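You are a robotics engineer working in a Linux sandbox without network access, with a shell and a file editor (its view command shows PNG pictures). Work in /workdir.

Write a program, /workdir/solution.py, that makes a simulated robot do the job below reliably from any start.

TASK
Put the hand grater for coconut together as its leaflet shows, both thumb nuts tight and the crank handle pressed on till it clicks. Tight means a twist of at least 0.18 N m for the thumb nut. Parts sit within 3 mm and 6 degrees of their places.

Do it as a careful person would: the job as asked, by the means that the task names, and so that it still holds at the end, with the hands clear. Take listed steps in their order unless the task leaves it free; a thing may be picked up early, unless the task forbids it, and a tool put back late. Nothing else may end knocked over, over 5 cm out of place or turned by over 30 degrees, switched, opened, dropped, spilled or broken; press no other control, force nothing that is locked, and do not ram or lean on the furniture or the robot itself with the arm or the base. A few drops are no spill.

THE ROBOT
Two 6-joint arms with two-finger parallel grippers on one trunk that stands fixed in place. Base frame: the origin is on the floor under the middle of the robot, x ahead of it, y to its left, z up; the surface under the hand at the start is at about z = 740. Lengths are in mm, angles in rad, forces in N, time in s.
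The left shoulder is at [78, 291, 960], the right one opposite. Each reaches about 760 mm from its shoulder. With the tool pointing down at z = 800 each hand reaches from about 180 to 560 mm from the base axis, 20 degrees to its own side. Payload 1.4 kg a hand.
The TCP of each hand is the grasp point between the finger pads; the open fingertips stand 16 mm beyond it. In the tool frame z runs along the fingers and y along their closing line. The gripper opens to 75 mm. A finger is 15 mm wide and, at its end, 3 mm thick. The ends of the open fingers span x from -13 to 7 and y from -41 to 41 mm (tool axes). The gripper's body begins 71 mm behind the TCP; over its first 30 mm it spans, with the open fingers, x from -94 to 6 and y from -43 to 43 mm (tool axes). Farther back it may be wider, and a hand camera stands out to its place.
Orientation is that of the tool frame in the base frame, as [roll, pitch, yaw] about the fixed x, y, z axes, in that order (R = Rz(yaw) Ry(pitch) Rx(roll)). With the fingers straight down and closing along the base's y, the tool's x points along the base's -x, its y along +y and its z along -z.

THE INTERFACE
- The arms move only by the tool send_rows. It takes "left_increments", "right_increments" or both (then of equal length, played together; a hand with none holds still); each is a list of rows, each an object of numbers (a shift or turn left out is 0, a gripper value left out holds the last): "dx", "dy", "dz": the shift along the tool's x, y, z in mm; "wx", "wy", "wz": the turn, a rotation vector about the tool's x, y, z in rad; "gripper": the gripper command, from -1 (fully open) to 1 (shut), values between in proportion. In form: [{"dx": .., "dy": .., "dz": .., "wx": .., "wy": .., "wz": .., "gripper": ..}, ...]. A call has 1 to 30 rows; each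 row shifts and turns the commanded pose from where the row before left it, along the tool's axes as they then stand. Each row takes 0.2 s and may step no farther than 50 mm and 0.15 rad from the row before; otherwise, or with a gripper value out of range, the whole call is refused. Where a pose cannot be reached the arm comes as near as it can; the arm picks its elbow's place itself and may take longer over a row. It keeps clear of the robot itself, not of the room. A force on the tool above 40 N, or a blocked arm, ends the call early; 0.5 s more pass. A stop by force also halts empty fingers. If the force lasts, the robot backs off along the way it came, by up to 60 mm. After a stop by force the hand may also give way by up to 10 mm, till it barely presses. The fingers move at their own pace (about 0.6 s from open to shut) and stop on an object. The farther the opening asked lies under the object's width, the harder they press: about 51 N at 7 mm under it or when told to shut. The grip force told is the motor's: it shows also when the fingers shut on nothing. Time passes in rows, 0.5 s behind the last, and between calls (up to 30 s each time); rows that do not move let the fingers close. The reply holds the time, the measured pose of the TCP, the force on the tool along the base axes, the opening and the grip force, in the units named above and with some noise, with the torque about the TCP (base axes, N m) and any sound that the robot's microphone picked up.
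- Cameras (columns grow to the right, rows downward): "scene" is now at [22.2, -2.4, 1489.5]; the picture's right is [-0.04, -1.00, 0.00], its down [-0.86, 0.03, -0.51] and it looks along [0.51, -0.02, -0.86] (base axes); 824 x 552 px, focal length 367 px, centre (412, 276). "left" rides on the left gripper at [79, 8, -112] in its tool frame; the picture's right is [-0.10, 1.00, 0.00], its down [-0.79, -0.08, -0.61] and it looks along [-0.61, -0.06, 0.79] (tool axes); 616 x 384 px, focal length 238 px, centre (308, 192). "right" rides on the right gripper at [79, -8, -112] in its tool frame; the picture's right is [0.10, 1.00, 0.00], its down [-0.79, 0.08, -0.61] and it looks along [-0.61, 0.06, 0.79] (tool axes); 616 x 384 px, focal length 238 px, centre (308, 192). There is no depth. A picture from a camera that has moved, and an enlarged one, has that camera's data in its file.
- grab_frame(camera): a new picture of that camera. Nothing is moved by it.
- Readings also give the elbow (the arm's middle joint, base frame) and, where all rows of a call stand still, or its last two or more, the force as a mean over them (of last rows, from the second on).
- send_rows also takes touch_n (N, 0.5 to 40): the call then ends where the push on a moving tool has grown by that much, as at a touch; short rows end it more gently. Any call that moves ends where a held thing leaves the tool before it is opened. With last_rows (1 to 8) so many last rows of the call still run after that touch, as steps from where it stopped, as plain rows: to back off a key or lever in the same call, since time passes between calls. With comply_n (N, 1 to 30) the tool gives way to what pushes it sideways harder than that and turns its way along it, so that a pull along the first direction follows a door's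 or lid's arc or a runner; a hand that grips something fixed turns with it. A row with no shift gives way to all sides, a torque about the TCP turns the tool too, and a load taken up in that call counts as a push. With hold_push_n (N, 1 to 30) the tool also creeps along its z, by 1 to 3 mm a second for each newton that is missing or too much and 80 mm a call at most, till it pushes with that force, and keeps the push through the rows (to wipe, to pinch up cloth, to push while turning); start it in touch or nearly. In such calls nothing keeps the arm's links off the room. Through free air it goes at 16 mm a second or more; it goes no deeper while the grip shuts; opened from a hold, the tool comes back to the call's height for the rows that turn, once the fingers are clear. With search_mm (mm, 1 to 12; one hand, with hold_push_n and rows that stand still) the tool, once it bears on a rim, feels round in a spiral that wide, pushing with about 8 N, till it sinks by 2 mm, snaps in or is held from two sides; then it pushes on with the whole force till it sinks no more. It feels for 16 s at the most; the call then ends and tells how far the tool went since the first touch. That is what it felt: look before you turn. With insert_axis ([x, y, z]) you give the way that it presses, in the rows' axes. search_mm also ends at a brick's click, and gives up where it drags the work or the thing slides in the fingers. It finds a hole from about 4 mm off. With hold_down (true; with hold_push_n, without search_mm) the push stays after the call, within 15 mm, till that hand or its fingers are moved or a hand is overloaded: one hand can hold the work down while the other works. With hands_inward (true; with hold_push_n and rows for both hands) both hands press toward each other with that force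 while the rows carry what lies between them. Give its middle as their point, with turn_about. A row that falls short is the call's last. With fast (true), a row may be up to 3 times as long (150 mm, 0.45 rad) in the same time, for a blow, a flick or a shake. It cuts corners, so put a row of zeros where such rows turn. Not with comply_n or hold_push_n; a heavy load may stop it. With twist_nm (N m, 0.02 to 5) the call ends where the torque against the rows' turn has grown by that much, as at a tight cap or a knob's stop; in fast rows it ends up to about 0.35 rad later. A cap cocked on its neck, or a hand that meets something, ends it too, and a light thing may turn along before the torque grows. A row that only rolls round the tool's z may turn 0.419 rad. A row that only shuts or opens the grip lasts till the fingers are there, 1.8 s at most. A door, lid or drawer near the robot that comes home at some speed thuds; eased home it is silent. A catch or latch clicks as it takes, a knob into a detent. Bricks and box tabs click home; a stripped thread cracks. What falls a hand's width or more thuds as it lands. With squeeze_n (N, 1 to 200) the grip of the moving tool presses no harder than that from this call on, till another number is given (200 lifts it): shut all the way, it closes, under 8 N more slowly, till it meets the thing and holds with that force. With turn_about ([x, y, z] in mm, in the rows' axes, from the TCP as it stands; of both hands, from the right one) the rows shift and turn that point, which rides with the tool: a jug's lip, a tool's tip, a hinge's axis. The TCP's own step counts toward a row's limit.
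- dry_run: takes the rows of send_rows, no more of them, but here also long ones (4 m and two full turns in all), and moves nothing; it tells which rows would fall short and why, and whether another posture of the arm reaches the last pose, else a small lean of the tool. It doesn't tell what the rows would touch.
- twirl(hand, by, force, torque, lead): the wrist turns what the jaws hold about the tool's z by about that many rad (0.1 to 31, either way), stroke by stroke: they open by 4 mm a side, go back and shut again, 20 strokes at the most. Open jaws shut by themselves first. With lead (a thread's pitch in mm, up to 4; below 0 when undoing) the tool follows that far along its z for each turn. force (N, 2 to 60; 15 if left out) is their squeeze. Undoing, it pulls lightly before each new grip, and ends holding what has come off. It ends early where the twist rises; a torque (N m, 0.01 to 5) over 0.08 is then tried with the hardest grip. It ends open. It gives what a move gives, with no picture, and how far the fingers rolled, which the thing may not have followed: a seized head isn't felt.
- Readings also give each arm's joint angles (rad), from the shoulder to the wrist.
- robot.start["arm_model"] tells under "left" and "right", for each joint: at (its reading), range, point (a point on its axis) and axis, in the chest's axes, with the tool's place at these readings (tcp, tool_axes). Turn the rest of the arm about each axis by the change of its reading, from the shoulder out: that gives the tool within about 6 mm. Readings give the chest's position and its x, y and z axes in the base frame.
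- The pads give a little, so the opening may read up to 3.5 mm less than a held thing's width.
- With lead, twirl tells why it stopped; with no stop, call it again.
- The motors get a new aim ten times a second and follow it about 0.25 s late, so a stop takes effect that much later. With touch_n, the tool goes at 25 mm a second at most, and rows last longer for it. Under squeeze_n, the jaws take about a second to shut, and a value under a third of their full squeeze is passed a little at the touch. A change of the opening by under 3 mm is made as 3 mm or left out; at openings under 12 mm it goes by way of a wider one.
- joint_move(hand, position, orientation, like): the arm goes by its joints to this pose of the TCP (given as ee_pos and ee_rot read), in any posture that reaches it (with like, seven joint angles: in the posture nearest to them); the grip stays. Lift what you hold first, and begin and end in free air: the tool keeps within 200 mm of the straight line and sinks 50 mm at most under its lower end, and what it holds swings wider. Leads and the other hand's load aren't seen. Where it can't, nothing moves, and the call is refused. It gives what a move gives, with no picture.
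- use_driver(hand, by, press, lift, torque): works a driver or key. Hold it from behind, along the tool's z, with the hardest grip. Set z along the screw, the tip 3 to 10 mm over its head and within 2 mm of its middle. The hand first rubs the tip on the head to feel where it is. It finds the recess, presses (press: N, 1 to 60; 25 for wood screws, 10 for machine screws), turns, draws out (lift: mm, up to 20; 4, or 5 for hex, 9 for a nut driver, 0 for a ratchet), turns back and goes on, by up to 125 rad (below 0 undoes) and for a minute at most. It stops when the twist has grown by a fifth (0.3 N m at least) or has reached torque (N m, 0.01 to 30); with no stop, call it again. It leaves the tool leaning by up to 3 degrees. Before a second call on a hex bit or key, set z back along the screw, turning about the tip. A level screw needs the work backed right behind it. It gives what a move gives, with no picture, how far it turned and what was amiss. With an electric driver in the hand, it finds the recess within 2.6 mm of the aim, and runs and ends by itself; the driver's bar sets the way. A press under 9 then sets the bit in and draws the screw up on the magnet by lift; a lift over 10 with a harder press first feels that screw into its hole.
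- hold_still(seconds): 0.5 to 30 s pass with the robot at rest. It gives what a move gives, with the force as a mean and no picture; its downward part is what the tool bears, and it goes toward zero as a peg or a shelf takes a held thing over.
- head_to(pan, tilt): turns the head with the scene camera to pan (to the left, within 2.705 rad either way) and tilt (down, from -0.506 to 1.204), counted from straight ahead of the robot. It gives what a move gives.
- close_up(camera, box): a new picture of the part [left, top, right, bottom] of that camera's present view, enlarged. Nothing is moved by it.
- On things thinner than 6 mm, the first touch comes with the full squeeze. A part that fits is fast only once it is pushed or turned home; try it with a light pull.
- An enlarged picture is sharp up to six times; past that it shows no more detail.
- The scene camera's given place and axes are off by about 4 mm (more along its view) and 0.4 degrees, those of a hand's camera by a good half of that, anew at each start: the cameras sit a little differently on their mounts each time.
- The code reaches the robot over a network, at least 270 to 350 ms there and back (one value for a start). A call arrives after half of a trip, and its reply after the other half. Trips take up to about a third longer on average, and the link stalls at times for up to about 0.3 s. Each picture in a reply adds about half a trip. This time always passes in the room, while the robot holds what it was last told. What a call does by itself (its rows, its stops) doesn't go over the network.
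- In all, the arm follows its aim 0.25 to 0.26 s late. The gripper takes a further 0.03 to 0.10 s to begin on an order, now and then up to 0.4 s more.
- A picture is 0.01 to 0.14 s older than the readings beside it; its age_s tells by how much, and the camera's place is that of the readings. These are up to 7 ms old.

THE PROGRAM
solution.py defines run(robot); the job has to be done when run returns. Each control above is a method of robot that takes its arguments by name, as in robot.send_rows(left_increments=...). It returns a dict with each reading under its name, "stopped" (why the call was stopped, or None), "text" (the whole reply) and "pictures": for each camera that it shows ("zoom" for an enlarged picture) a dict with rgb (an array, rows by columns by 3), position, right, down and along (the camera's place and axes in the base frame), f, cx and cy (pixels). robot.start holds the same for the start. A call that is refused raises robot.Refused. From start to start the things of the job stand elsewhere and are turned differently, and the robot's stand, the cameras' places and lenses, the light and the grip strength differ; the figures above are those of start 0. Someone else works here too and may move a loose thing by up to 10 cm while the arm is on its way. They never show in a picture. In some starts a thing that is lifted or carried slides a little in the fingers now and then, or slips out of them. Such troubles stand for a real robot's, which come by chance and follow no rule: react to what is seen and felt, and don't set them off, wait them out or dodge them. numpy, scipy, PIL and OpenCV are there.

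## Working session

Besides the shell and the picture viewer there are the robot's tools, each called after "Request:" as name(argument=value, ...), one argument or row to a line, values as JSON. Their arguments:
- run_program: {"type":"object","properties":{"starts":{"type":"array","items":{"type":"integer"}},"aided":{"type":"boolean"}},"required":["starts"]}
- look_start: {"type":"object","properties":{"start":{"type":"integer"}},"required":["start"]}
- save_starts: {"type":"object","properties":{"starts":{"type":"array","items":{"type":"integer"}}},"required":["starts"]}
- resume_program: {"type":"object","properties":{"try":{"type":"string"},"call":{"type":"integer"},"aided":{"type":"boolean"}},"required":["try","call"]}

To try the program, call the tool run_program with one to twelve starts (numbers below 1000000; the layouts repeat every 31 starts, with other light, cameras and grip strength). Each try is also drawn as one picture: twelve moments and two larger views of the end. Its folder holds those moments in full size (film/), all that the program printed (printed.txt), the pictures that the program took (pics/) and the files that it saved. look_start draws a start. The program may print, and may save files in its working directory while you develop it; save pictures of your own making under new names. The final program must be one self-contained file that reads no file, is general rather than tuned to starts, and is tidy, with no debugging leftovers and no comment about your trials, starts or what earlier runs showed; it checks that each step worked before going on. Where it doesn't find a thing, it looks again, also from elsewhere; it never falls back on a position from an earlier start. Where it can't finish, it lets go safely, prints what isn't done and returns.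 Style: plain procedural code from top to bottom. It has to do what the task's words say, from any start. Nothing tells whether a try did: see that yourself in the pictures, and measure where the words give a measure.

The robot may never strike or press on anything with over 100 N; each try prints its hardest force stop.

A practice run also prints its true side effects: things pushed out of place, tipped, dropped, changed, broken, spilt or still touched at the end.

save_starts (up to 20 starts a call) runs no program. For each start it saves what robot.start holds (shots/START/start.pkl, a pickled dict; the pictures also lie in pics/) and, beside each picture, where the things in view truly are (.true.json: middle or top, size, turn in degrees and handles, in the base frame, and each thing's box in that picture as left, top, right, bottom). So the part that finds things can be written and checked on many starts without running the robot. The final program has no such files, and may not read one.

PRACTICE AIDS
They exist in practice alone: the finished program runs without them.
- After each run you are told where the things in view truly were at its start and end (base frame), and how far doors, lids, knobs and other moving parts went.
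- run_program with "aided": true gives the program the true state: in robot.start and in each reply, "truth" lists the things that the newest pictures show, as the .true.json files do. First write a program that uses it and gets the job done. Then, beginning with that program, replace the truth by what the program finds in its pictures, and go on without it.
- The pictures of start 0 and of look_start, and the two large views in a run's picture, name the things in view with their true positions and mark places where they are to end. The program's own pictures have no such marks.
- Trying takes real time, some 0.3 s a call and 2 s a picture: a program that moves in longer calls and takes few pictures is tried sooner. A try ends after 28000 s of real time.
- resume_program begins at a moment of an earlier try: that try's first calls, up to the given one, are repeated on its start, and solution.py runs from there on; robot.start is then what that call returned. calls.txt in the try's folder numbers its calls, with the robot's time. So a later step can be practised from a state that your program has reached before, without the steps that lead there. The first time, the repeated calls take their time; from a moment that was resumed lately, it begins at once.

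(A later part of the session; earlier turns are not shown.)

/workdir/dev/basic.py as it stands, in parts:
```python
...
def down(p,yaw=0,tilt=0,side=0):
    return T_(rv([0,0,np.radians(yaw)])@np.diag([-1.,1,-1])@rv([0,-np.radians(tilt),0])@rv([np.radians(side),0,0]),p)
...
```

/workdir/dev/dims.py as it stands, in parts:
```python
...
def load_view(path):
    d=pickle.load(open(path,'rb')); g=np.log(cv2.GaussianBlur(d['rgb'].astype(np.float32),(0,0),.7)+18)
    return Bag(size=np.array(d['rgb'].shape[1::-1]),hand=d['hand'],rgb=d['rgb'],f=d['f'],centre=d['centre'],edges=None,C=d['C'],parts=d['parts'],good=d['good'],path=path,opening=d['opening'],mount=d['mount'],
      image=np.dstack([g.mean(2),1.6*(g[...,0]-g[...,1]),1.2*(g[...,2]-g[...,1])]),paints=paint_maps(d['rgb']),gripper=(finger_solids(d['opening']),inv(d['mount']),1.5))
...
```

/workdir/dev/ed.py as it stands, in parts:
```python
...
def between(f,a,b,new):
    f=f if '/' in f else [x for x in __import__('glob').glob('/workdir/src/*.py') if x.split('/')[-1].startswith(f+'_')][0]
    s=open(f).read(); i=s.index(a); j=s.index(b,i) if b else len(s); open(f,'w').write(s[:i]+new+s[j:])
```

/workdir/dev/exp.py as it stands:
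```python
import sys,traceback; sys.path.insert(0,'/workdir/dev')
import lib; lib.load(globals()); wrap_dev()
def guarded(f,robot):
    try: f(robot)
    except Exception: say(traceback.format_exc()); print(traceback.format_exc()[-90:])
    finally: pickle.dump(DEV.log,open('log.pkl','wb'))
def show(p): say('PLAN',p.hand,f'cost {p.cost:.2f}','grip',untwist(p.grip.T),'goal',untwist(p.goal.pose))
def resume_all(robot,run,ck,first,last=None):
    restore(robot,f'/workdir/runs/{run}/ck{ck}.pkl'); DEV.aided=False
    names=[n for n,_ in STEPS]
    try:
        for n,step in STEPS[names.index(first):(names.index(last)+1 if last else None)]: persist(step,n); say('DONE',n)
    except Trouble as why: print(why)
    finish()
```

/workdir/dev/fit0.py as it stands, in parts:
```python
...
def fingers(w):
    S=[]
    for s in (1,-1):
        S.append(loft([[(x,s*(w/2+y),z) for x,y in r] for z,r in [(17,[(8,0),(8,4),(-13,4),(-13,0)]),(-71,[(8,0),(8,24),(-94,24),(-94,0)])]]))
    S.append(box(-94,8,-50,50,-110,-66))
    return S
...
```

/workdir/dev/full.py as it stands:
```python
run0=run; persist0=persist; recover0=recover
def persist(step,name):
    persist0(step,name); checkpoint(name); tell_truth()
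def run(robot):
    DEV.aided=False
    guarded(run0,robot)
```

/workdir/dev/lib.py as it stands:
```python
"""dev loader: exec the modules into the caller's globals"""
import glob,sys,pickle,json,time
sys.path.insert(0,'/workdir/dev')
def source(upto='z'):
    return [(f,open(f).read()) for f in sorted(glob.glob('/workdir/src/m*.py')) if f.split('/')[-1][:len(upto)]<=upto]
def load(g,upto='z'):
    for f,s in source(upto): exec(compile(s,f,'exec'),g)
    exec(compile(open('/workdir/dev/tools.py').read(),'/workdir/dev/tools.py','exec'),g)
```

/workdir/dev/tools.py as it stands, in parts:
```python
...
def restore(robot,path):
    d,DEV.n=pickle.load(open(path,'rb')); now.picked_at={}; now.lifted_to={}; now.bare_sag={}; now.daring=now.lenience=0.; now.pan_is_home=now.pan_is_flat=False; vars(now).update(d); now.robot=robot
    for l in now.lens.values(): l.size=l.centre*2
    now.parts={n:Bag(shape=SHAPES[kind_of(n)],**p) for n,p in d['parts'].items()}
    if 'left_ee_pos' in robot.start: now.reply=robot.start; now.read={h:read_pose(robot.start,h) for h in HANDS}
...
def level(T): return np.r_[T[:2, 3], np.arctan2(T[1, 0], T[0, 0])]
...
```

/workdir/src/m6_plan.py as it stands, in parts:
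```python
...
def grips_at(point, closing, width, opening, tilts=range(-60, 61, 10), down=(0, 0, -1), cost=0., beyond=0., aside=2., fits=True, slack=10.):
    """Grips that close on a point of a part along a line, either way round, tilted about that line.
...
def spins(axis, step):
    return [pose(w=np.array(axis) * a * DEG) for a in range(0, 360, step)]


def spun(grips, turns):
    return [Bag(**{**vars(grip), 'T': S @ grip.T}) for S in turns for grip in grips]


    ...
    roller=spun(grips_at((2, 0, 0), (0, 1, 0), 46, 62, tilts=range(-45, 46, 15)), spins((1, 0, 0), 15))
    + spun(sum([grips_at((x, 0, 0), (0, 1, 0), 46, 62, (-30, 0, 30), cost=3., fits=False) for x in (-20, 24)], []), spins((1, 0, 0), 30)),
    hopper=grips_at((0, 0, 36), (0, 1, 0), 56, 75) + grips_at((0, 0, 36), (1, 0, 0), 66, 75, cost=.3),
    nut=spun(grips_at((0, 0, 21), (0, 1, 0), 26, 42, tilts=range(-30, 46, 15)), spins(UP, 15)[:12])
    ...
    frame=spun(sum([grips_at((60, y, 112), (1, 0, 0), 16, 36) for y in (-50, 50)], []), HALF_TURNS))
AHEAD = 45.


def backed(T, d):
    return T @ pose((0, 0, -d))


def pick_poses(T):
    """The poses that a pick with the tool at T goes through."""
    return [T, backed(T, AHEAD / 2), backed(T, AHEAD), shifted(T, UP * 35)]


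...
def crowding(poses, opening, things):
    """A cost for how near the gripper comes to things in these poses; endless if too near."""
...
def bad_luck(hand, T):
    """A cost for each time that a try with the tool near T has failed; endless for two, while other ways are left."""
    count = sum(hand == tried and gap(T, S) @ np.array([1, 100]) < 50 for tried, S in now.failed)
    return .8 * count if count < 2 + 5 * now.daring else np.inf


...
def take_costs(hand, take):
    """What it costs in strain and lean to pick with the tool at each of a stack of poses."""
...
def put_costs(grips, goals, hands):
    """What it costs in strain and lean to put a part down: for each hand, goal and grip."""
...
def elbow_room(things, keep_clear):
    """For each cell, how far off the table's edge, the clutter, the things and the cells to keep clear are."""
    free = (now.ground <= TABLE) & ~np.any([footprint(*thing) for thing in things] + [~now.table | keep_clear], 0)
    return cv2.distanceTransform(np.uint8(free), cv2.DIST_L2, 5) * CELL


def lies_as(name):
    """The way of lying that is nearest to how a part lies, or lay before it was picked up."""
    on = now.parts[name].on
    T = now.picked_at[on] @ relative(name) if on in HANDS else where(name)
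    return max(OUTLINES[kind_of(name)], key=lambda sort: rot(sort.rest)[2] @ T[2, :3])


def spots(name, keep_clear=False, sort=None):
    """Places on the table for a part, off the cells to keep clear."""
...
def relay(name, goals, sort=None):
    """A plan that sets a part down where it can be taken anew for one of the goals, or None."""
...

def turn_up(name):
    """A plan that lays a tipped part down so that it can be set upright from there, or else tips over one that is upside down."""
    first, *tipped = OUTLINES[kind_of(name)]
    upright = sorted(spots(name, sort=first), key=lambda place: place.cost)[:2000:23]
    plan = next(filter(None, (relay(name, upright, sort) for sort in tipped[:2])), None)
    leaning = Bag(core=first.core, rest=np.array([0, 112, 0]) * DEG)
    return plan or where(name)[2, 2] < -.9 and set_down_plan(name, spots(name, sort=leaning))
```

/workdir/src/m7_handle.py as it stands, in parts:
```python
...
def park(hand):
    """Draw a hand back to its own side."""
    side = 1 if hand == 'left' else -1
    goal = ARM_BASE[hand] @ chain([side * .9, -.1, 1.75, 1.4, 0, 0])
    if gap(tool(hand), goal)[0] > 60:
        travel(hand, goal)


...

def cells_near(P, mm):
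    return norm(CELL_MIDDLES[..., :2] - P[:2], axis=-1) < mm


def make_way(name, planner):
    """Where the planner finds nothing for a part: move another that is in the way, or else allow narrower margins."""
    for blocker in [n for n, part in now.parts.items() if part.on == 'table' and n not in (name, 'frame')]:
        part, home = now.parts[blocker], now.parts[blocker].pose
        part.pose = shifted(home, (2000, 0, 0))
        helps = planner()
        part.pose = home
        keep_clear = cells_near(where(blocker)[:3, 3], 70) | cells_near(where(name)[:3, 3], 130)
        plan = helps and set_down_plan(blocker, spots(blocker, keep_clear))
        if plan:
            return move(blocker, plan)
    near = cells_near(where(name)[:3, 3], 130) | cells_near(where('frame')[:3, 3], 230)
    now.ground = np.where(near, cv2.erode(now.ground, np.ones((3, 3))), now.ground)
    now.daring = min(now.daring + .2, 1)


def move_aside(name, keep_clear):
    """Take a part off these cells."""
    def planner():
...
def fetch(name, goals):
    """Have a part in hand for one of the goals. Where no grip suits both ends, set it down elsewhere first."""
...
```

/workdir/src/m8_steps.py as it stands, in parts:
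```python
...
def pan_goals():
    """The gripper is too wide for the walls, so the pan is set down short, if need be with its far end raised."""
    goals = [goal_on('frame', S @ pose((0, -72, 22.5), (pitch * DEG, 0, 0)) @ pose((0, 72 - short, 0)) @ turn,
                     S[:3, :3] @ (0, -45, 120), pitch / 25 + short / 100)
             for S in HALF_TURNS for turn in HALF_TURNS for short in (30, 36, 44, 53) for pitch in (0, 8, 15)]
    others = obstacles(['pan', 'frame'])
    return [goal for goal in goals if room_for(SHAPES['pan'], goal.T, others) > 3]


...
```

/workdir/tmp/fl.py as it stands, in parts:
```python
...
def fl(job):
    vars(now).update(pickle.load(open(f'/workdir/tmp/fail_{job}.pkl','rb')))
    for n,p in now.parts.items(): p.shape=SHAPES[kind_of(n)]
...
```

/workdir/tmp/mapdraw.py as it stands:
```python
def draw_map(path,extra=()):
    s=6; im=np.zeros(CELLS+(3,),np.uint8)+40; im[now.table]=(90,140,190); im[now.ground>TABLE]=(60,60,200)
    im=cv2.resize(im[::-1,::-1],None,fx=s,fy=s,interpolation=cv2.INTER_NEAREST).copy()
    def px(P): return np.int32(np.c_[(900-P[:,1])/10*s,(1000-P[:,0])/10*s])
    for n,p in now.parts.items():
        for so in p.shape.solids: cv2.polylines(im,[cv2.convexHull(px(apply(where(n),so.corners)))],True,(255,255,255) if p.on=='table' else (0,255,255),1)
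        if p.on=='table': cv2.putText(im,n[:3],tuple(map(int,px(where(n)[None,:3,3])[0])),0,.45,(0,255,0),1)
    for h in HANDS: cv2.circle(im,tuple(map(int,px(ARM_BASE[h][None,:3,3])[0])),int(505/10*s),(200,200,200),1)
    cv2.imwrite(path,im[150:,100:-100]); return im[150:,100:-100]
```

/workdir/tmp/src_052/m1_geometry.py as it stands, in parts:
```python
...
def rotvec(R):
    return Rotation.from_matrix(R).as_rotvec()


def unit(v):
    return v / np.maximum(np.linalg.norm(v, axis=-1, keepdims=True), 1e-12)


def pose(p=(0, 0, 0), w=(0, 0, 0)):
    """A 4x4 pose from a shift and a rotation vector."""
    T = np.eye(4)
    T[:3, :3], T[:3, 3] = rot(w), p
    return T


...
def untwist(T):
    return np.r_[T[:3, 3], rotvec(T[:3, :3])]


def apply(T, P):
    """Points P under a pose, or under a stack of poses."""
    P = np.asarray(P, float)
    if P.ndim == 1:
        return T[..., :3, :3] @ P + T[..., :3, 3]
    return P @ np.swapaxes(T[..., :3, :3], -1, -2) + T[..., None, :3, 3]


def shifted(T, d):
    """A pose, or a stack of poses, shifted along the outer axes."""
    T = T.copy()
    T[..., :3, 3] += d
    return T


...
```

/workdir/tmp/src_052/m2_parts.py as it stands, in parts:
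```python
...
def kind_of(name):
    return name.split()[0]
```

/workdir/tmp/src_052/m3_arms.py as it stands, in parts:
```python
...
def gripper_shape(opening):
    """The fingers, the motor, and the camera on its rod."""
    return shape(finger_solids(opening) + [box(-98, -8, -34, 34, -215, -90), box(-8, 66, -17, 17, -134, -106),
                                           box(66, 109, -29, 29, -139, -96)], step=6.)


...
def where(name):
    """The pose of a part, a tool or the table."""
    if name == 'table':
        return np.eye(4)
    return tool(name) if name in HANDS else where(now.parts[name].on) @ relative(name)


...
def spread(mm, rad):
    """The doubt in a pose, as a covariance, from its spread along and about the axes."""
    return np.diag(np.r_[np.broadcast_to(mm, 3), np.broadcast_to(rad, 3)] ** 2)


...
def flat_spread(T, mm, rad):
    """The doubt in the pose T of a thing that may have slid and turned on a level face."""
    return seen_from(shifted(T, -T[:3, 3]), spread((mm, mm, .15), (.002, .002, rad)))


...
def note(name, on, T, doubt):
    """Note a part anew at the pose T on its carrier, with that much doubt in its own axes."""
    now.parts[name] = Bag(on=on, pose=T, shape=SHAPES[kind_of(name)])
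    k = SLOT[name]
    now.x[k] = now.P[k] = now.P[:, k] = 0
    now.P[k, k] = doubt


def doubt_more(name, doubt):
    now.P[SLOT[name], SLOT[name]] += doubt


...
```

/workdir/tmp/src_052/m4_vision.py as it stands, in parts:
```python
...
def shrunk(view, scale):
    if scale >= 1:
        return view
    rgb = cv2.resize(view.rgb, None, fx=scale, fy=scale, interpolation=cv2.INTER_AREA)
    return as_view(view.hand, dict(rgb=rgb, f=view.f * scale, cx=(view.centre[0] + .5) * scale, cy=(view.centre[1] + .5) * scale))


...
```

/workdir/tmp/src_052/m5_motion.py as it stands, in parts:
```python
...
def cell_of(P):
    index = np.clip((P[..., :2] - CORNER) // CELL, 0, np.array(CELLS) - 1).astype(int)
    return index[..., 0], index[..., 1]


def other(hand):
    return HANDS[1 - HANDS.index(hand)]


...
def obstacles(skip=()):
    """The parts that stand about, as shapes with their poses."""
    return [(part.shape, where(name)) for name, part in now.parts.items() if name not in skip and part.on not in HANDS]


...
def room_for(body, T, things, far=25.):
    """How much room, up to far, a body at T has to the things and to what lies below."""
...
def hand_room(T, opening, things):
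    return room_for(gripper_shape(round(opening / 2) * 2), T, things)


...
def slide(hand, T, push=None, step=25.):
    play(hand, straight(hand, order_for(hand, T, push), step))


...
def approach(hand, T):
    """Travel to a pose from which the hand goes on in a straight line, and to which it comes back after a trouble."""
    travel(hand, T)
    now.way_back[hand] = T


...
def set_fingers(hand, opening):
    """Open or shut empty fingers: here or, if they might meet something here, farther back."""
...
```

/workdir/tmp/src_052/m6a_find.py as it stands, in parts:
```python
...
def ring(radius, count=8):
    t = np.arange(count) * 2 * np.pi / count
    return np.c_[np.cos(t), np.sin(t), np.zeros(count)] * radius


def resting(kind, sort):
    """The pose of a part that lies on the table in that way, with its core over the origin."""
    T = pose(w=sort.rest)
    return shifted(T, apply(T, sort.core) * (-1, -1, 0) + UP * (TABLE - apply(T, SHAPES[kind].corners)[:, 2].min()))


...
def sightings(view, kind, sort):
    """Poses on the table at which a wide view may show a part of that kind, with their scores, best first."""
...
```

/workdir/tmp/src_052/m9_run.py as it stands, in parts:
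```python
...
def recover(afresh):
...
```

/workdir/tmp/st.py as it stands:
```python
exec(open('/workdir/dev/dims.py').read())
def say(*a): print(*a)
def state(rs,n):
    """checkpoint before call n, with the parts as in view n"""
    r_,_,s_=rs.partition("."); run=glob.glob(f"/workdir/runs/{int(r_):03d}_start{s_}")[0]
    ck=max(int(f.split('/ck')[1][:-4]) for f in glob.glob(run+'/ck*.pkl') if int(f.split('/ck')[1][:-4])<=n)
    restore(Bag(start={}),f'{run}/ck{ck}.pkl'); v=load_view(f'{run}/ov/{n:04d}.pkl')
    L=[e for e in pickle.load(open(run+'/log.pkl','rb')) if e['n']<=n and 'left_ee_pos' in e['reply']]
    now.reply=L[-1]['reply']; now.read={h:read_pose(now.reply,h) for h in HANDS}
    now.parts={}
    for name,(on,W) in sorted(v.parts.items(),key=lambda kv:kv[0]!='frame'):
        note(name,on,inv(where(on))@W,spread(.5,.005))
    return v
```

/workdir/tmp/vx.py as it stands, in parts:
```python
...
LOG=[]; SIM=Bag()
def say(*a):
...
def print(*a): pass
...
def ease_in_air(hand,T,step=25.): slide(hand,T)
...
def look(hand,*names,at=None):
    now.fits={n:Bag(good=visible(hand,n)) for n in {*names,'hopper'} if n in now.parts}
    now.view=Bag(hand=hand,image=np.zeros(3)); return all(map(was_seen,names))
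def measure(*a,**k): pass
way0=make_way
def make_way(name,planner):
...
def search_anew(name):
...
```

View /workdir/tmp/a.png

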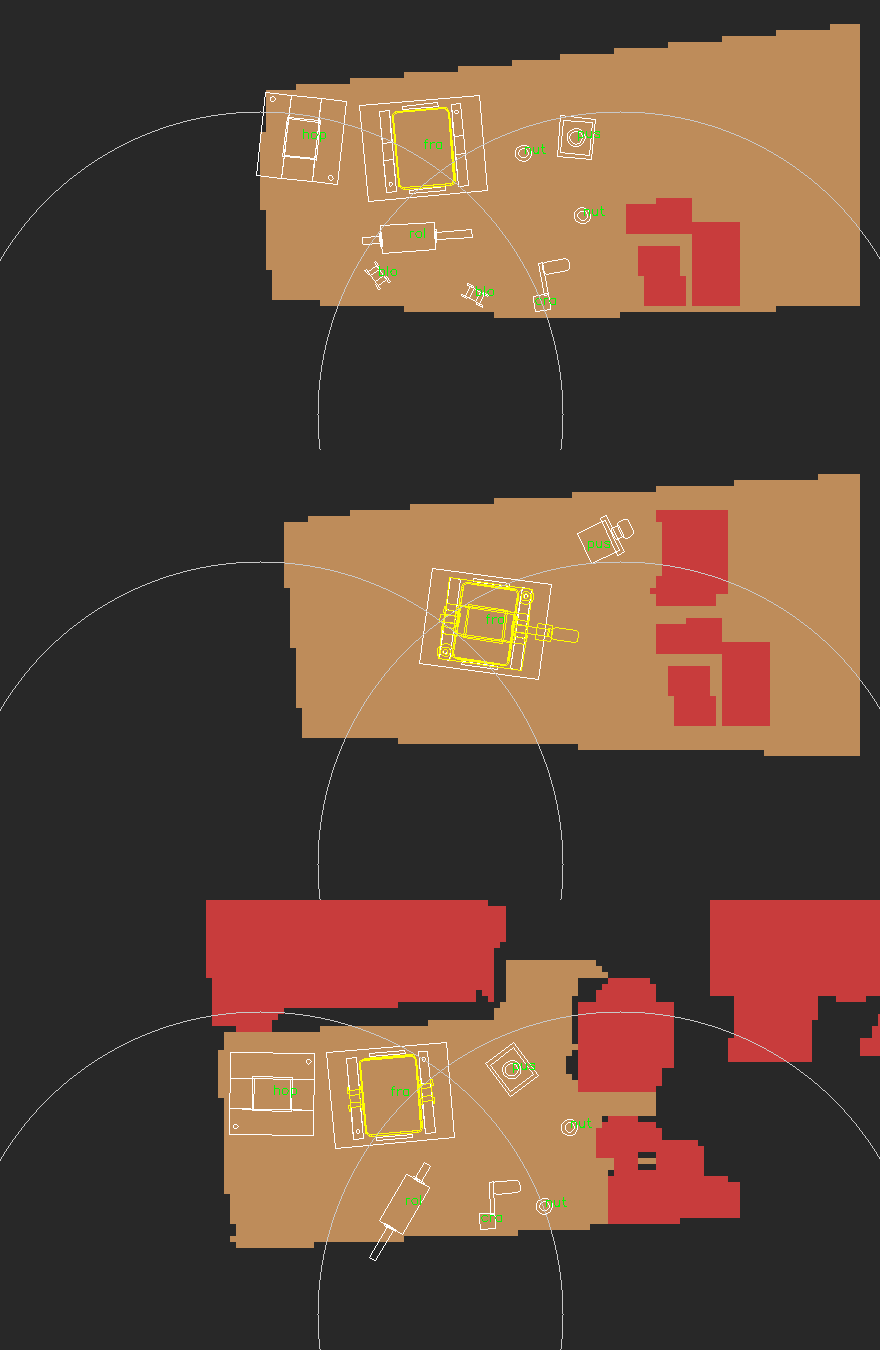

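```bash
cd /workdir; cat > tmp/t1.py <<'E'
__name__='x'; exec(open('/workdir/tmp/fl.py').read())
fl('1_2'); now.daring=0; name='block 1'
s0=set_down_plan; c0=choose
def set_down_plan(n,pl):
    r=s0(n,pl); print('  set down',n,len(pl),r and (r.hand,round(r.cost,1),level(r.goal.T).round(1),[i for i,g in enumerate(GRIPS['block']) if g is r.grip])); return r
first,*tipped=OUTLINES['block']
upright = sorted(spots(name, sort=first), key=lambda place: place.cost)[:2000:23]; print(len(upright))
for sort in tipped[:2]:
    t=time.time(); print(sort.rest/DEG, relay(name,upright,sort),time.time()-t)
leaning = Bag(core=first.core, rest=np.array([0, 112, 0]) * DEG)
pl=spots(name,sort=leaning); set_down_plan(name,pl)
grips=GRIPS['block']
for sort in tipped[:2]+[leaning]:
    pl=sorted(spots(name,sort=sort),key=lambda p:p.cost)[:1500:5]; c=put_costs(grips,pl,HANDS).min((0,1)); take=where(name)@np.array([g.T for g in grips]); t=np.min([take_costs(h,take) for h in HANDS],0)
    print(sort.rest/DEG,[(int(g),round(c[g]+t[g],1),round(crowding(pick_poses(take[g])[:3],grips[g].opening,obstacles()),1),round(hand_room(pl[0].T@grips[g].T,grips[g].loose,[]),1)) for g in np.flatnonzero(np.isfinite(c+t))])
E
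OMP_NUM_THREADS=1 python tmp/t1.py | sed 's/np.float64//g' | cut -c1-500
```

```text
87
  set down block 1 3452 None
[90.  0.  0.] None 2.1885058879852295
  set down block 1 3134 None
[ 0. 90.  0.] None 2.103456497192383
  set down block 1 6102 None
[90.  0.  0.] []
[ 0. 90.  0.] []
[  0. 112.   0.] []
```

```bash
cd /workdir; cat >> tmp/t1.py <<'E'
for g in np.flatnonzero(np.isfinite(t)):
    if hand_room(take[g],grips[g].opening,[(SHAPES['block'],where(name))])<1: continue
    out=[]
    for sort in tipped[:2]+[leaning]:
        S=resting('block',sort); out.append((round(np.arccos(-(S@grips[g].T)[2,2])/DEG),round(apply(S@grips[g].T,gripper_shape(grips[g].opening).corners)[:,2].min()-TABLE)))
    print(g,grips[g].width,grips[g].T[:3,3].round(),grips[g].T[:3,2].round(2),'cam side',grips[g].T[:3,0].round(1),out)
print(len(grips))
E
OMP_NUM_THREADS=1 python tmp/t1.py | sed 's/np.float64//g' | tail -n +10 | cut -c1-200
```

```text
28 23 [ 0. 10. 12.] [0.   0.34 0.94] cam side [ 0.  -0.9  0.3] [(110, -120), (90, -34), (69, -6)]
29 23 [ 0. 10. 11.] [0. 0. 1.] cam side [ 0. -1.  0.] [(90, -79), (90, -34), (68, -5)]
36 23 [ 0. 14. 11.] [0. 0. 1.] cam side [0. 1. 0.] [(90, -64), (90, -34), (68, -5)]
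37 23 [ 0. 14. 10.] [0.   0.34 0.94] cam side [ 0.   0.9 -0.3] [(110, -132), (90, -34), (69, -12)]
38 23 [ 0. 14. 10.] [0.   0.64 0.77] cam side [ 0.   0.8 -0.6] [(130, -180), (90, -34), (73, -26)]
58 40 [-3.  0. 10.] [-0.77  0.    0.64] cam side [0.6 0.  0.8] [(90, -32), (140, -162), (118, -136)]
59 40 [-3.  0.  9.] [-0.64  0.    0.77] cam side [0.8 0.  0.6] [(90, -32), (130, -158), (108, -120)]
64 40 [-6.  0.  7.] [-0.64  0.    0.77] cam side [-0.8  0.  -0.6] [(90, -32), (130, -195), (108, -129)]
127 23 [ -0. -10.  11.] [0. 0. 1.] cam side [0. 1. 0.] [(90, -88), (90, -34), (68, -5)]
128 23 [ -0. -10.  10.] [0.   0.34 0.94] cam side [ 0.   0.9 -0.3] [(110, -156), (90, -34), (69, -12)]
129 23 [ -0. -10.  10.] [0.   0.64 0.77] cam side [ 0.   0.8 -0.6] [(130, -204), (90, -34), (73, -26)]
133 23 [ -0. -14.  12.] [0.   0.34 0.94] cam side [-0.  -0.9  0.3] [(110, -144), (90, -34), (69, -6)]
134 23 [ -0. -14.  11.] [0. 0. 1.] cam side [-0. -1.  0.] [(90, -103), (90, -34), (68, -5)]
158 40 [14. -0.  7.] [-0.64  0.    0.77] cam side [-0.8  0.  -0.6] [(90, -32), (130, -215), (108, -148)]
160 40 [17. -0. 10.] [-0.77  0.    0.64] cam side [ 0.6 -0.   0.8] [(90, -32), (140, -182), (118, -154)]
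161 40 [17. -0.  9.] [-0.64  0.    0.77] cam side [ 0.8 -0.   0.6] [(90, -32), (130, -178), (108, -138)]
222
```

```bash
cd /workdir; cat tmp/vx_a.txt tmp/vx_b.txt | wc -l; cat tmp/vx_a.txt tmp/vx_b.txt | grep -E '^FAIL' | sed -E 's/<the (left|right) (arm stopped: slip|camera does not find the [a-z 12]*)>//g' | cut -c1-300; cat > tmp/e2.py <<'E'
import sys; sys.path.insert(0,'dev'); from ed import *
between('m6','def turn_up(',None,'''def turn_up(name):
    """A plan that lays a tipped part down so that it can be set upright from there, or else tips over one that is upside down."""
    first, *tipped = OUTLINES[kind_of(name)]
    upright = sorted(spots(name, sort=first), key=lambda place: place.cost)[:2000:23]

    def alike(rest):
        return [Bag(core=first.core, rest=rotvec(rot(rest) @ S[:3, :3])) for S in spins(UP, SYMMETRY.get(kind_of(name), 360))]

    plan = next(filter(None, (relay(name, upright, same) for sort in tipped[:2] for same in alike(sort.rest))), None)
    if plan or where(name)[2, 2] > -.9:
        return plan
    return next(filter(None, (set_down_plan(name, spots(name, sort=leaning)) for leaning in alike((0, 112 * DEG, 0)))), None)


def shove_plan(name):
    """A hand, a pose for its shut fingers and a shift with which they push a part to where it has more room; or None."""
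    body, T, things, best = now.parts[name].shape, where(name), obstacles([name]), None
    P, middle, room = apply(T, body.dots), apply(T, lies_as(name).core), elbow_room(things, False)
    tips = np.array([tip.T for tip in spun(grips_at(UP * (TABLE + 7), (0, 1, 0), 0, 0, range(-45, 46, 15), beyond=16), spins(UP, 30)[:6])])
    for way in (S[:3, 0] for S in spins(UP, 20)):
        if not now.table[cell_of(middle + way * 90)] or min(room_for(body, shifted(T, way * far + UP * 5), things) for far in (15, 35, 55)) < 0:
            continue
        low = P[norm(np.cross(P - middle, way)[:, 2:], axis=1) < 14]
        starts = shifted(tips, (middle + way * (((low - middle) @ way).min() - 18)) * (1, 1, 0))
        reach = min(norm((middle + way * 55 - ARM_BASE[hand][:3, 3])[:2]) for hand in HANDS)
        worth = 4 * np.exp(-room[cell_of(P + way * 55)].min() / 25) + ((reach - 380) / 100) ** 2
        for hand in HANDS:
            costs = worth + take_costs(hand, starts) + take_costs(hand, shifted(starts, way * 65))
            for k in np.argsort(costs)[:12]:
                if costs[k] < (best.cost if best else np.inf):
                    cost = costs[k] + bad_luck(hand, starts[k]) + crowding(pick_poses(starts[k])[:3], 0, things + [(body, T)])
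                    cost += crowding([shifted(starts[k], way * far) for far in (30, 65)], 0, things)
                    if cost < (best.cost if best else np.inf):
                        best = Bag(hand=hand, T=inv(T) @ starts[k], shift=way * 65, cost=cost)
    return best
''')
sub('m6',"AHEAD = 45.\n","SYMMETRY = dict(block=180, pusher=180, nut=60)  # turns about z after which a part looks the same\nAHEAD = 45.\n")
sub('m6',"""    + spun(sum([grips_at((x, 0, 0), (0, 1, 0), 46, 62, (-30, 0, 30), cost=3., fits=False) for x in (-20, 24)], []), spins((1, 0, 0), 30)),
""","""    + spun(sum([grips_at((x, 0, 0), (0, 1, 0), 46, 62, (-30, 0, 30), cost=3., beyond=7, fits=False) for x in (-20, 2, 24)], []),
           spins((1, 0, 0), 20)),
""")
sub('m7','''def cells_near(P, mm):''','''def shove(name, plan):
    """Push a part along the table with shut fingers."""
    say('SHOVE', name, plan.hand, round(plan.cost, 1), plan.shift, untwist(where(name) @ plan.T))
    hand = plan.hand
    park(other(hand))
    set_fingers(hand, 0)
    now.failed.append((hand, where(name) @ plan.T))
    approach(hand, backed(where(name) @ plan.T, AHEAD))
    look(hand, name)
    start = where(name) @ plan.T
    ease_in_air(hand, start, step=12.)
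    now.lost.add(name)
    slide(hand, shifted(start, plan.shift), unit(plan.shift) * 2, step=5.)
    slide(hand, start, step=15.)
    slide(hand, now.way_back.pop(hand))
    now.lost.remove(name)
    search_anew(name)


def cells_near(P, mm):''')
sub('m7','''"""Where the planner finds nothing for a part: move another that is in the way, or else allow narrower margins."""''','''"""Where the planner finds nothing for a part: move another that is in the way, allow narrower margins, or shove it."""''')
sub('m7','''    now.daring = min(now.daring + .2, 1)
''','''    now.daring = min(now.daring + .2, 1)
    if now.daring > .5 and now.parts[name].on == 'table' and name != 'frame' and (plan := shove_plan(name)):
        now.daring = .2
        shove(name, plan)
''')
E
python tmp/e2.py; python - <<'E'
s=open('/workdir/tmp/vx.py').read()
s=s.replace("way0=make_way","""shove0=shove
def shove(name,plan):
    LOG.append('shove'); SIM.target=name; T=shifted(where(name),plan.shift*.8); c=T[:3,3]
    SIM.truth[name]=shifted(pose(w=UP*SIM.rng.normal(0,.2))@shifted(T,-c),c); shove0(name,plan)
way0=make_way""")
open('/workdir/tmp/vx.py','w').write(s)
E
cat > tmp/t2.py <<'E'
__name__='x'; exec(open('/workdir/tmp/fl.py').read())
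def move(name,plan): note(name,'table',plan.goal.T,spread(.1,.001)); print('  move',name,plan.hand,round(plan.cost,1),level(plan.goal.T).round(1),plan.goal.T[2,:3].round(1))
def pick(*a): pass
def shove(name,plan):
    print('  shove',plan.hand,round(plan.cost,1),plan.shift.round(),'lean',round(np.arccos(-(where(name)@plan.T)[2,2])/DEG)); note(name,'table',shifted(where(name),plan.shift*.8),spread(.1,.001))
GO={'block':block_goals,'nut':nut_goals,'crank':crank_goals,'pusher':pusher_goals,'roller':roller_goals}
for job,name in zip(sys.argv[1::2],sys.argv[2::2]):
    fl(job); now.daring=0; t=time.time(); print(job)
    for _ in range(3):
        try: fetch(name,GO[kind_of(name)]); break
        except Trouble as e: print('  ',e)
    print('  %.0fs'%(time.time()-t),flush=True)
E
pkill -f tmp/vx.py; export OMP_NUM_THREADS=1 OPENBLAS_NUM_THREADS=1; (timeout 500 python tmp/t2.py 1_2 'block 1' 19_2 pusher 51.25_2 roller 13_1 pusher > tmp/o1.txt 2>&1 &  timeout 500 python tmp/t2.py 15_1 roller 51.22_1 pusher 51.25_1 'block 2' > tmp/o2.txt 2>&1; wait); cat tmp/o1.txt tmp/o2.txt | cut -c1-150
```

```text
23
FAIL 1 2 pa fr (bl) !bl3  way way way way GIVEUP  180s
FAIL 19 2 pa fr bl bl (ro) tow fr ro !ho0  ho nu nu !cr1  cr !pu1  way way way way GIVEUP  39s
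FAIL 51.25 2 pa fr bl bl fr !ro0  way way way way GIVEUP  30s
FAIL 51.30 2 pa fr (bl) !bl0  !bl3  (bl) (bl) ?bl  !bl1  (bl) (bl) bl (bl) ?bl  bl (ro) (cr) tow fr ?ro  !ro0  ro ho nu ?nu  nu !cr0  way way way way GIVEUP  53s
1_2
  move block 1 right 4.6 [343.3 200.    0. ] [ 0.9  0.  -0.4]
  move block 1 left 7.3 [351.  184.4   1.6] [1. 0. 0.]
  move block 1 left 4.2 [360.  200.   -2.4] [0. 0. 1.]
PLAN block 1 left 0.61 [ -0.   -15.88  32.32  -2.03   2.03   0.36] [-60.   0.  82.   0.   0.  -0.]
  20s
19_2
  shove right 5.3 [-11.  64.   0.] lean 30
  shove right 5.8 [11. 64.  0.] lean 30
   no grip takes the pusher to its place
  shove right 6.7 [-11.  64.   0.] lean 30
   no grip takes the pusher to its place
   no grip takes the pusher to its place
  130s
51.25_2
  move roller left 7.9 [260.   60.    1.7] [0. 0. 1.]
PLAN roller left 2.6 [ 3.93  0.   -0.52  3.11  0.   -0.41] [  0.   0. 100.   0.   0.   0.]
  2s
13_1
  shove left 4.5 [11. 64.  0.] lean 0
  move pusher left 6.3 [416.6 179.8  -0.7] [0.  1.  0.1]
PLAN pusher left 2.31 [ 0.37 -1.37 74.41  2.01 -1.54  0.83] [0.   0.   5.5  0.   0.   3.14]
  29s
15_1
  move roller right 6.9 [ 460. -560.    1.] [0. 0. 1.]
PLAN roller right 1.38 [ 3.93  0.   -0.52  3.11  0.   -0.41] [  0.   0. 100.   0.   0.   0.]
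  3s
51.22_1
  move crank right 2.7 [371.3 115.9   2.8] [0. 1. 0.]
  move pusher left 9.0 [423.4 140.2   2.4] [0.  1.  0.1]
PLAN pusher left 2.04 [ 0.26  0.97 71.27  1.82  1.4  -1.05] [0.  0.  5.5 0.  0.  0. ]
  12s
```

```bash
cd /workdir; export OMP_NUM_THREADS=1 OPENBLAS_NUM_THREADS=1; python tmp/fl.py 51.30_2 crank | cut -c1-130;  timeout 300 python tmp/t2.py 51.30_2 crank
```

```text
crank lies [88.  0.  0.] [ 396.1 -133.2   -0.6] reachable grips [ 4 29]
   123 right False cost 0.0 lean 2 room: self -2 others [-10, 3, 6] blind 0.0
   140 right False cost 0.0 lean 13 room: self 5 others [-1, -1, 6] blind 0.0
   92 right True cost 0.0 lean 8 room: self 3 others [-7, -14, -1] blind 0.0
   141 right False cost 0.0 lean 2 room: self 7 others [-8, -5, -2] blind 0.0
   122 right False cost 0.0 lean 15 room: self -1 others [-7, -5, -8] blind 0.0
   91 right True cost 0.1 lean 18 room: self 2 others [-5, -2, 1] blind 0.0
   93 right True cost 0.1 lean 2 room: self 3 others [-16, -3, -7] blind 0.0
   155 right False cost 0.1 lean 15 room: self 3 others [-9, -15, -19] blind inf
   124 right False cost 0.1 lean 15 room: self -2 others [5, 20, 25] blind 0.0
   139 right False cost 0.1 lean 28 room: self 4 others [-8, 8, 14] blind 0.0
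   90 right True cost 0.1 lean 28 room: self 1 others [-19, -4, 7] blind 0.0
   156 right False cost 0.2 lean 2 room: self 4 others [-11, 1, 1] blind 0.0
   121 right False cost 0.2 lean 30 room: self 1 others [-6, -7, -10] blind 0.0
   154 right False cost 0.2 lean 30 room: self 1 others [-2, -10, -13] blind inf
51.30_2
  shove right 5.3 [61. 22.  0.] lean 0
  move pusher left 2.7 [560.   80.    3.1] [0. 0. 1.]
   no grip takes the crank to its place
  move crank right 3.5 [ 394.  -169.6   -1. ] [0. 1. 0.]
PLAN crank right 1.17 [ 21.7    7.53 -24.64   1.34  -1.34   1.12] [-88.     0.   100.     0.     2.49   1.91]
  15s
```

View /workdir/tmp/a.png

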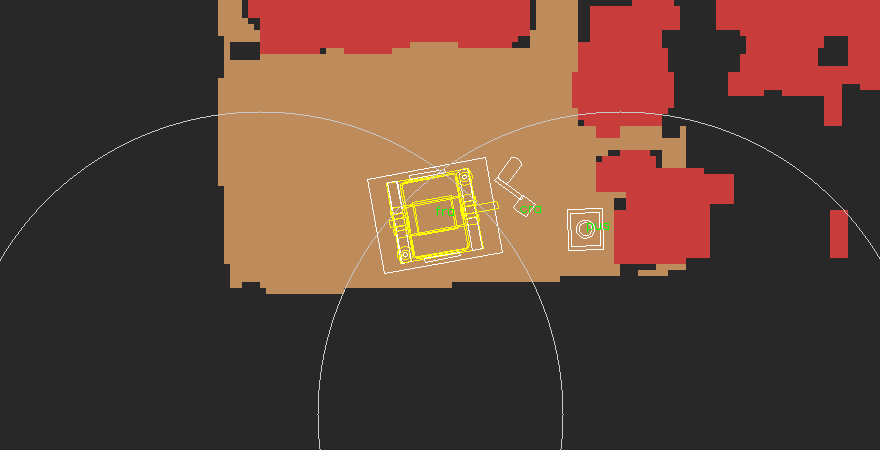

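```bash
cd /workdir; cat dev/mk.sh; ls runs/052_start141/ck* | tr '\n' ' '; sed -n 1,200p dev/exp.py | grep -n "def \|DEV\." | head -50
```

```text
#!/bin/bash
# mk.sh RUN.START CK FIRST [LAST] : solution.py = resume stub
r=${1%%.*}; s=${1#*.}
cat > /workdir/solution.py <<X
exec(open('/workdir/dev/exp.py').read())
exec(open('/workdir/dev/full.py').read())
def run(robot): guarded(lambda r: resume_all(r,'$(printf %03d $r)_start$s',$2,'$3',$( [ -n "$4" ] && echo "'$4'" || echo None)),robot)
X
runs/052_start141/ck126.pkl runs/052_start141/ck180.pkl runs/052_start141/ck211.pkl runs/052_start141/ck239.pkl runs/052_start141/ck269.pkl runs/052_start141/ck347.pkl runs/052_start141/ck426.pkl runs/052_start141/ck501.pkl runs/052_start141/ck534.pkl runs/052_start141/ck73.pkl 3:def guarded(f,robot):
6:    finally: pickle.dump(DEV.log,open('log.pkl','wb'))
7:def show(p): say('PLAN',p.hand,f'cost {p.cost:.2f}','grip',untwist(p.grip.T),'goal',untwist(p.goal.pose))
8:def resume_all(robot,run,ck,first,last=None):
9:    restore(robot,f'/workdir/runs/{run}/ck{ck}.pkl'); DEV.aided=False
```

```bash
cd /workdir; cat > solution.py <<'E'
exec(open('/workdir/dev/exp.py').read())
exec(open('/workdir/dev/full.py').read())
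def test(robot):
    restore(robot,'/workdir/runs/052_start141/ck73.pkl'); DEV.aided=False
    for n in ('nut 1','crank','block 2','pusher','roller'):
        try:
            a=level(where(n)); t=time.time(); p=shove_plan(n); say('TEST',n,a,p and p.shift,time.time()-t)
            if p: shove(n,p); say('TEST after',level(where(n))-a,lies_as(n).rest)
        except Trouble as e: say('TEST trouble',e); recover(False)
def run(robot): guarded(test,robot)
E
```

```text
(no output)
```

Request:
resume_program(
  try="052_start141",
  call=73,
)

```text
start 141: the program ran to its end; ended at 250 s after 71 calls; force stops 0; side effects: none; picture: runs/053_start141/film.png
truly, at the start (base frame, mm): grater frame middle [458.0, -70.0, 812.0], turned -100.0 degrees; catch pan middle [238.0, 165.0, 758.0], turned -7.0 degrees; bearing block middle [334.0, 145.0, 762.0], turned 96.0 degrees; bearing block middle [208.0, -73.0, 762.0], turned 18.0 degrees; pinned roller middle [305.0, -27.0, 763.0], turned -179.0 degrees; feed hopper middle [455.0, 142.0, 765.0], turned -101.0 degrees; wooden pusher middle [450.0, -247.0, 781.0], turned -110.0 degrees; crank handle middle [230.0, -220.0, 753.0], turned 1.0 degrees; thumb nut middle [366.0, -250.0, 754.0], turned -110.0 degrees; thumb nut middle [294.0, -295.0, 754.0], turned 82.0 degrees; shipping label middle [453.0, -410.0, 815.0], turned -90.0 degrees; pandan paste box middle [338.0, -415.0, 757.0], turned -87.0 degrees; coconut milk brick middle [243.0, -420.0, 758.0], turned 2.0 degrees; label feeder middle [479.0, -410.0, 777.0], turned -90.0 degrees; flour box middle [263.0, -510.0, 760.0], turned 0.0 degrees
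truly, at the end (base frame, mm): grater frame middle [458.0, -70.0, 812.0], turned -100.0 degrees; catch pan middle [238.0, 165.0, 758.0], turned -7.0 degrees; bearing block middle [323.0, 95.0, 762.0], turned 45.0 degrees; bearing block middle [208.0, -73.0, 762.0], turned 18.0 degrees; pinned roller middle [322.0, -71.0, 763.0], turned -177.0 degrees; feed hopper middle [455.0, 142.0, 765.0], turned -101.0 degrees; wooden pusher middle [414.0, -206.0, 781.0], turned -117.0 degrees; crank handle middle [250.0, -175.0, 753.0], turned -25.0 degrees; thumb nut middle [396.0, -290.0, 754.0], turned -72.0 degrees; thumb nut middle [294.0, -295.0, 754.0], turned 82.0 degrees; coconut milk brick middle [243.0, -420.0, 758.0], turned 2.0 degrees; flour box middle [263.0, -510.0, 760.0], turned 0.0 degrees; pandan paste box middle [338.0, -415.0, 757.0], turned -87.0 degrees; shipping label middle [453.0, -410.0, 815.0], turned -90.0 degrees; brown carton left bottom flap middle [243.0, -665.0, 749.0], turned to 0.0 degrees (shut 90.0, open 0.0); brown carton left wall middle [333.0, -665.0, 749.0], turned to 2.0 degrees (shut 90.0, open 0.0)
truly, parts that move: brown carton left bottom flap turns from 90 (shut) to 0 (open) degrees: 0 at the start, 0 to 0 on the way, 0 at the end; brown carton left wall turns from 90 (shut) to 0 (open) degrees: 2 at the start, 2 to 2 on the way, 2 at the end; brown carton left top flap turns from 90 (shut) to 0 (open) degrees: 0 at the start, 0 to 0 on the way, 0 at the end
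```

```bash
cd /workdir; export OMP_NUM_THREADS=1 OPENBLAS_NUM_THREADS=1
nohup python tmp/vx.py 0,1,2,3,4,5,6,7,8,9,10,11,12,13,14,15,16,17,18,19,51.20,51.21,51.22,51.23,51.24,51.25,51.26,51.27,51.28,51.29,51.30,52.120 3 4 .1 .1 > tmp/vx_a.txt 2>&1 &
cat > tmp/t3.py <<'E'
exec(open('/workdir/tmp/st.py').read())
ims=[]
for n in (329,331,336,339,341,344):
    v=state('52.139',n); 
    for k in ('frame','pan','block 1','block 2'): now.parts.pop(k,None)
    s=sightings(v,'frame',OUTLINES['frame'][0]) if v.f<240 else []
    print(n,round(v.f),[(level(o.T).round(1),round(o.score,2)) for o in s[:3]])
    ims.append(v.rgb[...,::-1])
cv2.imwrite('tmp/a.png',np.vstack([np.hstack(ims[i:i+2]) for i in (0,2,4)]))
E
python tmp/t3.py | cut -c1-200
```

```text
329 238 []
331 238 []
336 238 [(array([420. , 220. ,   0.3]), np.float64(0.26)), (array([390. , 200. ,   1.9]), np.float64(0.25)), (array([430. , -20. ,   1.7]), np.float64(0.24))]
339 238 [(array([470. , -60. ,   1.9]), np.float64(0.27)), (array([430. , 110. ,   0.3]), np.float64(0.26)), (array([450. , 100. ,   0.4]), np.float64(0.26))]
341 238 [(array([400. , 180. ,   1.8]), np.float64(0.34)), (array([390. , 170. ,   2.1]), np.float64(0.28)), (array([410. , 180. ,   1.5]), np.float64(0.27))]
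344 238 []
```

View /workdir/tmp/a.png

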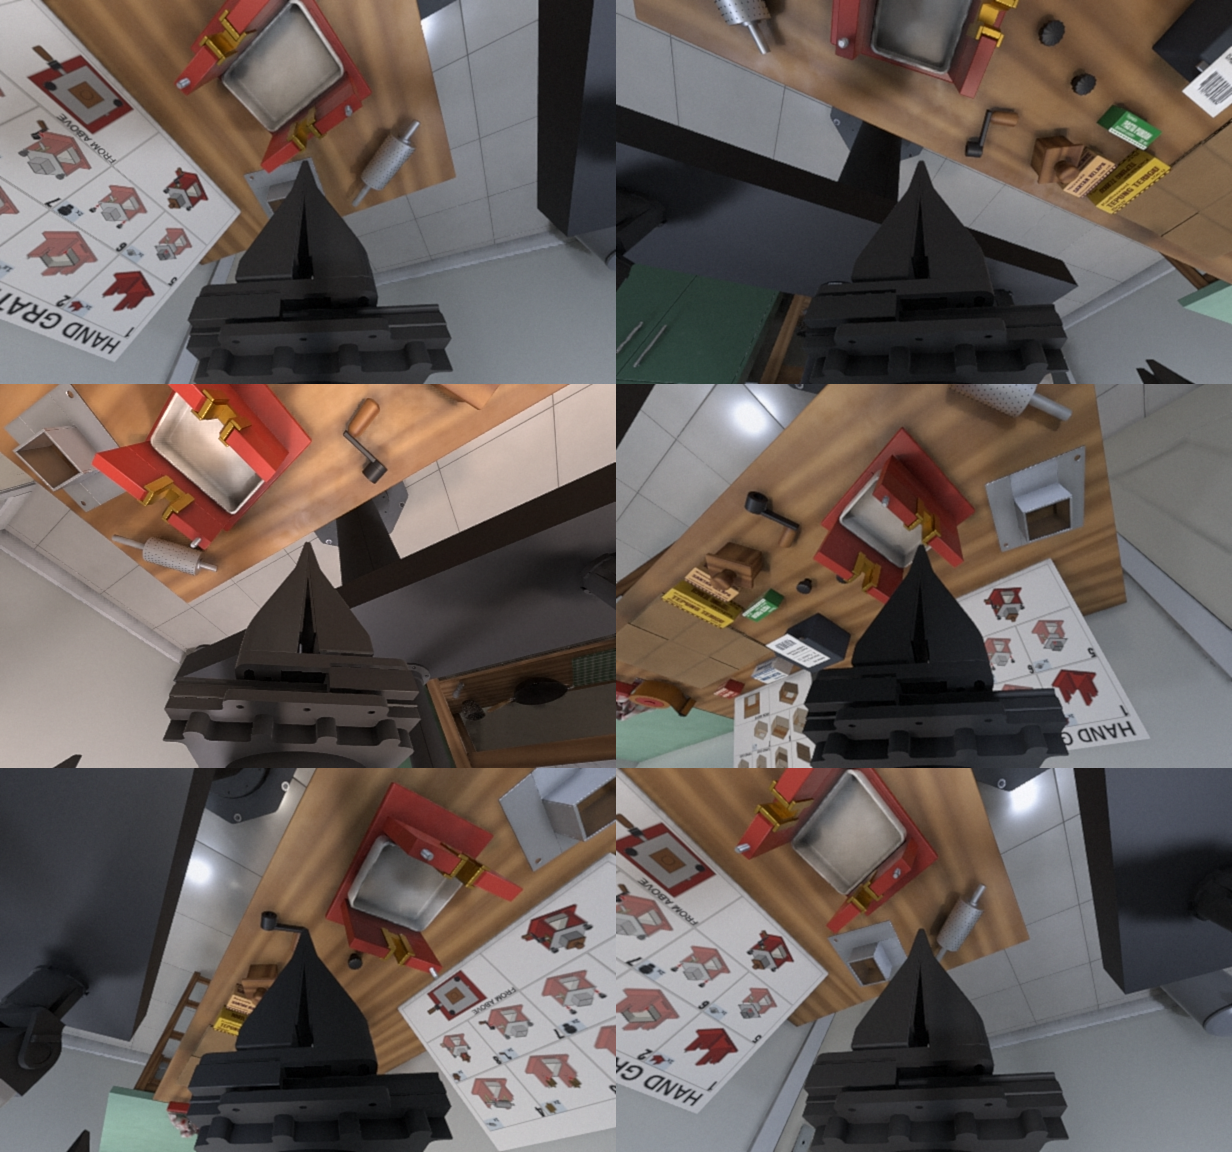

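```bash
cd /workdir; cat > tmp/t3.py <<'E'
exec(open('/workdir/tmp/st.py').read())
import copy
rng=np.random.default_rng(0)
def widen(view):
    """returns best fit pose"""
    x,P=now.x.copy(),now.P.copy(); frame=now.parts['frame']; home=where('frame'); best=None
    small=shrunk(view,SC)
    for d in [np.zeros(3),*ring(RR,6)]:
        now.x,now.P=x.copy(),P.copy()
        note('frame','table',shifted(home,d),flat_spread(home,SD,.12))
        f=measure(small,'frame')
        if f and f.good:
            doubt_more('frame',flat_spread(home,2,.03)); f=measure(view,'frame')
            if f and f.good and (not best or f.quality*f.painted>best[0]): best=(f.quality*f.painted,where('frame'))
    now.x,now.P=x,P; now.parts['frame']=frame
    return best
state('52.139',350); 
for rs,ns,ref in (('52.139',(329,331,336,339,341,344),348),):
  state(rs,350); true=where('frame'); print(level(true))
  for SC,RR,SD in ((.5,65,20),(.35,65,22)):
    for n in ns:
        out=[]; t=time.time()
        for k in range(4):
            v=state(rs,n); now.lenience=0
            if 'frame' not in now.parts:
                v350=load_view('/workdir/runs/052_start139/ov/0350.pkl')
                for name in ('frame','pan','block 1','block 2'): on,W=v350.parts[name]; note(name,on,inv(where(on))@W,spread(.5,.005))
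            T=shifted(pose(w=UP*rng.normal(0,.12))@shifted(true,-true[:3,3]),true[:3,3]+rot(UP*rng.uniform(0,7))@(25*(k+1),0,0))
            note('frame','table',T,spread(.5,.005)); b=widen(v)
            out.append(b and (round(float(b[0]),2),round(gap(b[1],true)[0]),round(gap(b[1],true)[1]/DEG)))
        print(SC,n,out,'%.0fs'%(time.time()-t),flush=True)
E
OMP_NUM_THREADS=1 python tmp/t3.py | cut -c1-200
```

```text
[426.71  68.18   1.8 ]
0.5 329 [(0.72, 7, 0), (0.73, 3, 0), (0.73, 7, 0), (0.72, 8, 0)] 4s
0.5 331 [(0.7, 4, 0), (0.7, 6, 0), (0.68, 3, 0), (0.69, 5, 0)] 2s
0.5 336 [(0.75, 9, 0), (0.75, 8, 0), (0.75, 1, 0), (0.75, 10, 0)] 3s
0.5 339 [(0.71, 9, 0), (0.7, 2, 0), (0.71, 7, 0), (0.7, 8, 0)] 3s
0.5 341 [(0.66, 2, 0), (0.67, 1, 0), (0.66, 2, 0), (0.66, 8, 0)] 3s
0.5 344 [(0.65, 4, 0), (0.64, 5, 0), (0.65, 8, 0), (0.65, 4, 0)] 3s
0.35 329 [(0.72, 7, 0), (0.72, 6, 0), (0.72, 7, 0), (0.72, 4, 0)] 3s
0.35 331 [(0.69, 6, 0), (0.69, 3, 0), (0.69, 3, 0), (0.69, 2, 0)] 2s
0.35 336 [(0.74, 4, 0), (0.72, 7, 0), (0.75, 2, 0), (0.73, 7, 0)] 3s
0.35 339 [(0.7, 8, 0), (0.7, 5, 0), (0.7, 8, 0), (0.7, 5, 0)] 3s
0.35 341 [(0.65, 4, 0), (0.68, 3, 0), (0.64, 9, 0), (0.67, 2, 0)] 2s
0.35 344 [(0.65, 8, 0), (0.65, 6, 0), (0.65, 3, 0), (0.65, 5, 0)] 3s
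```

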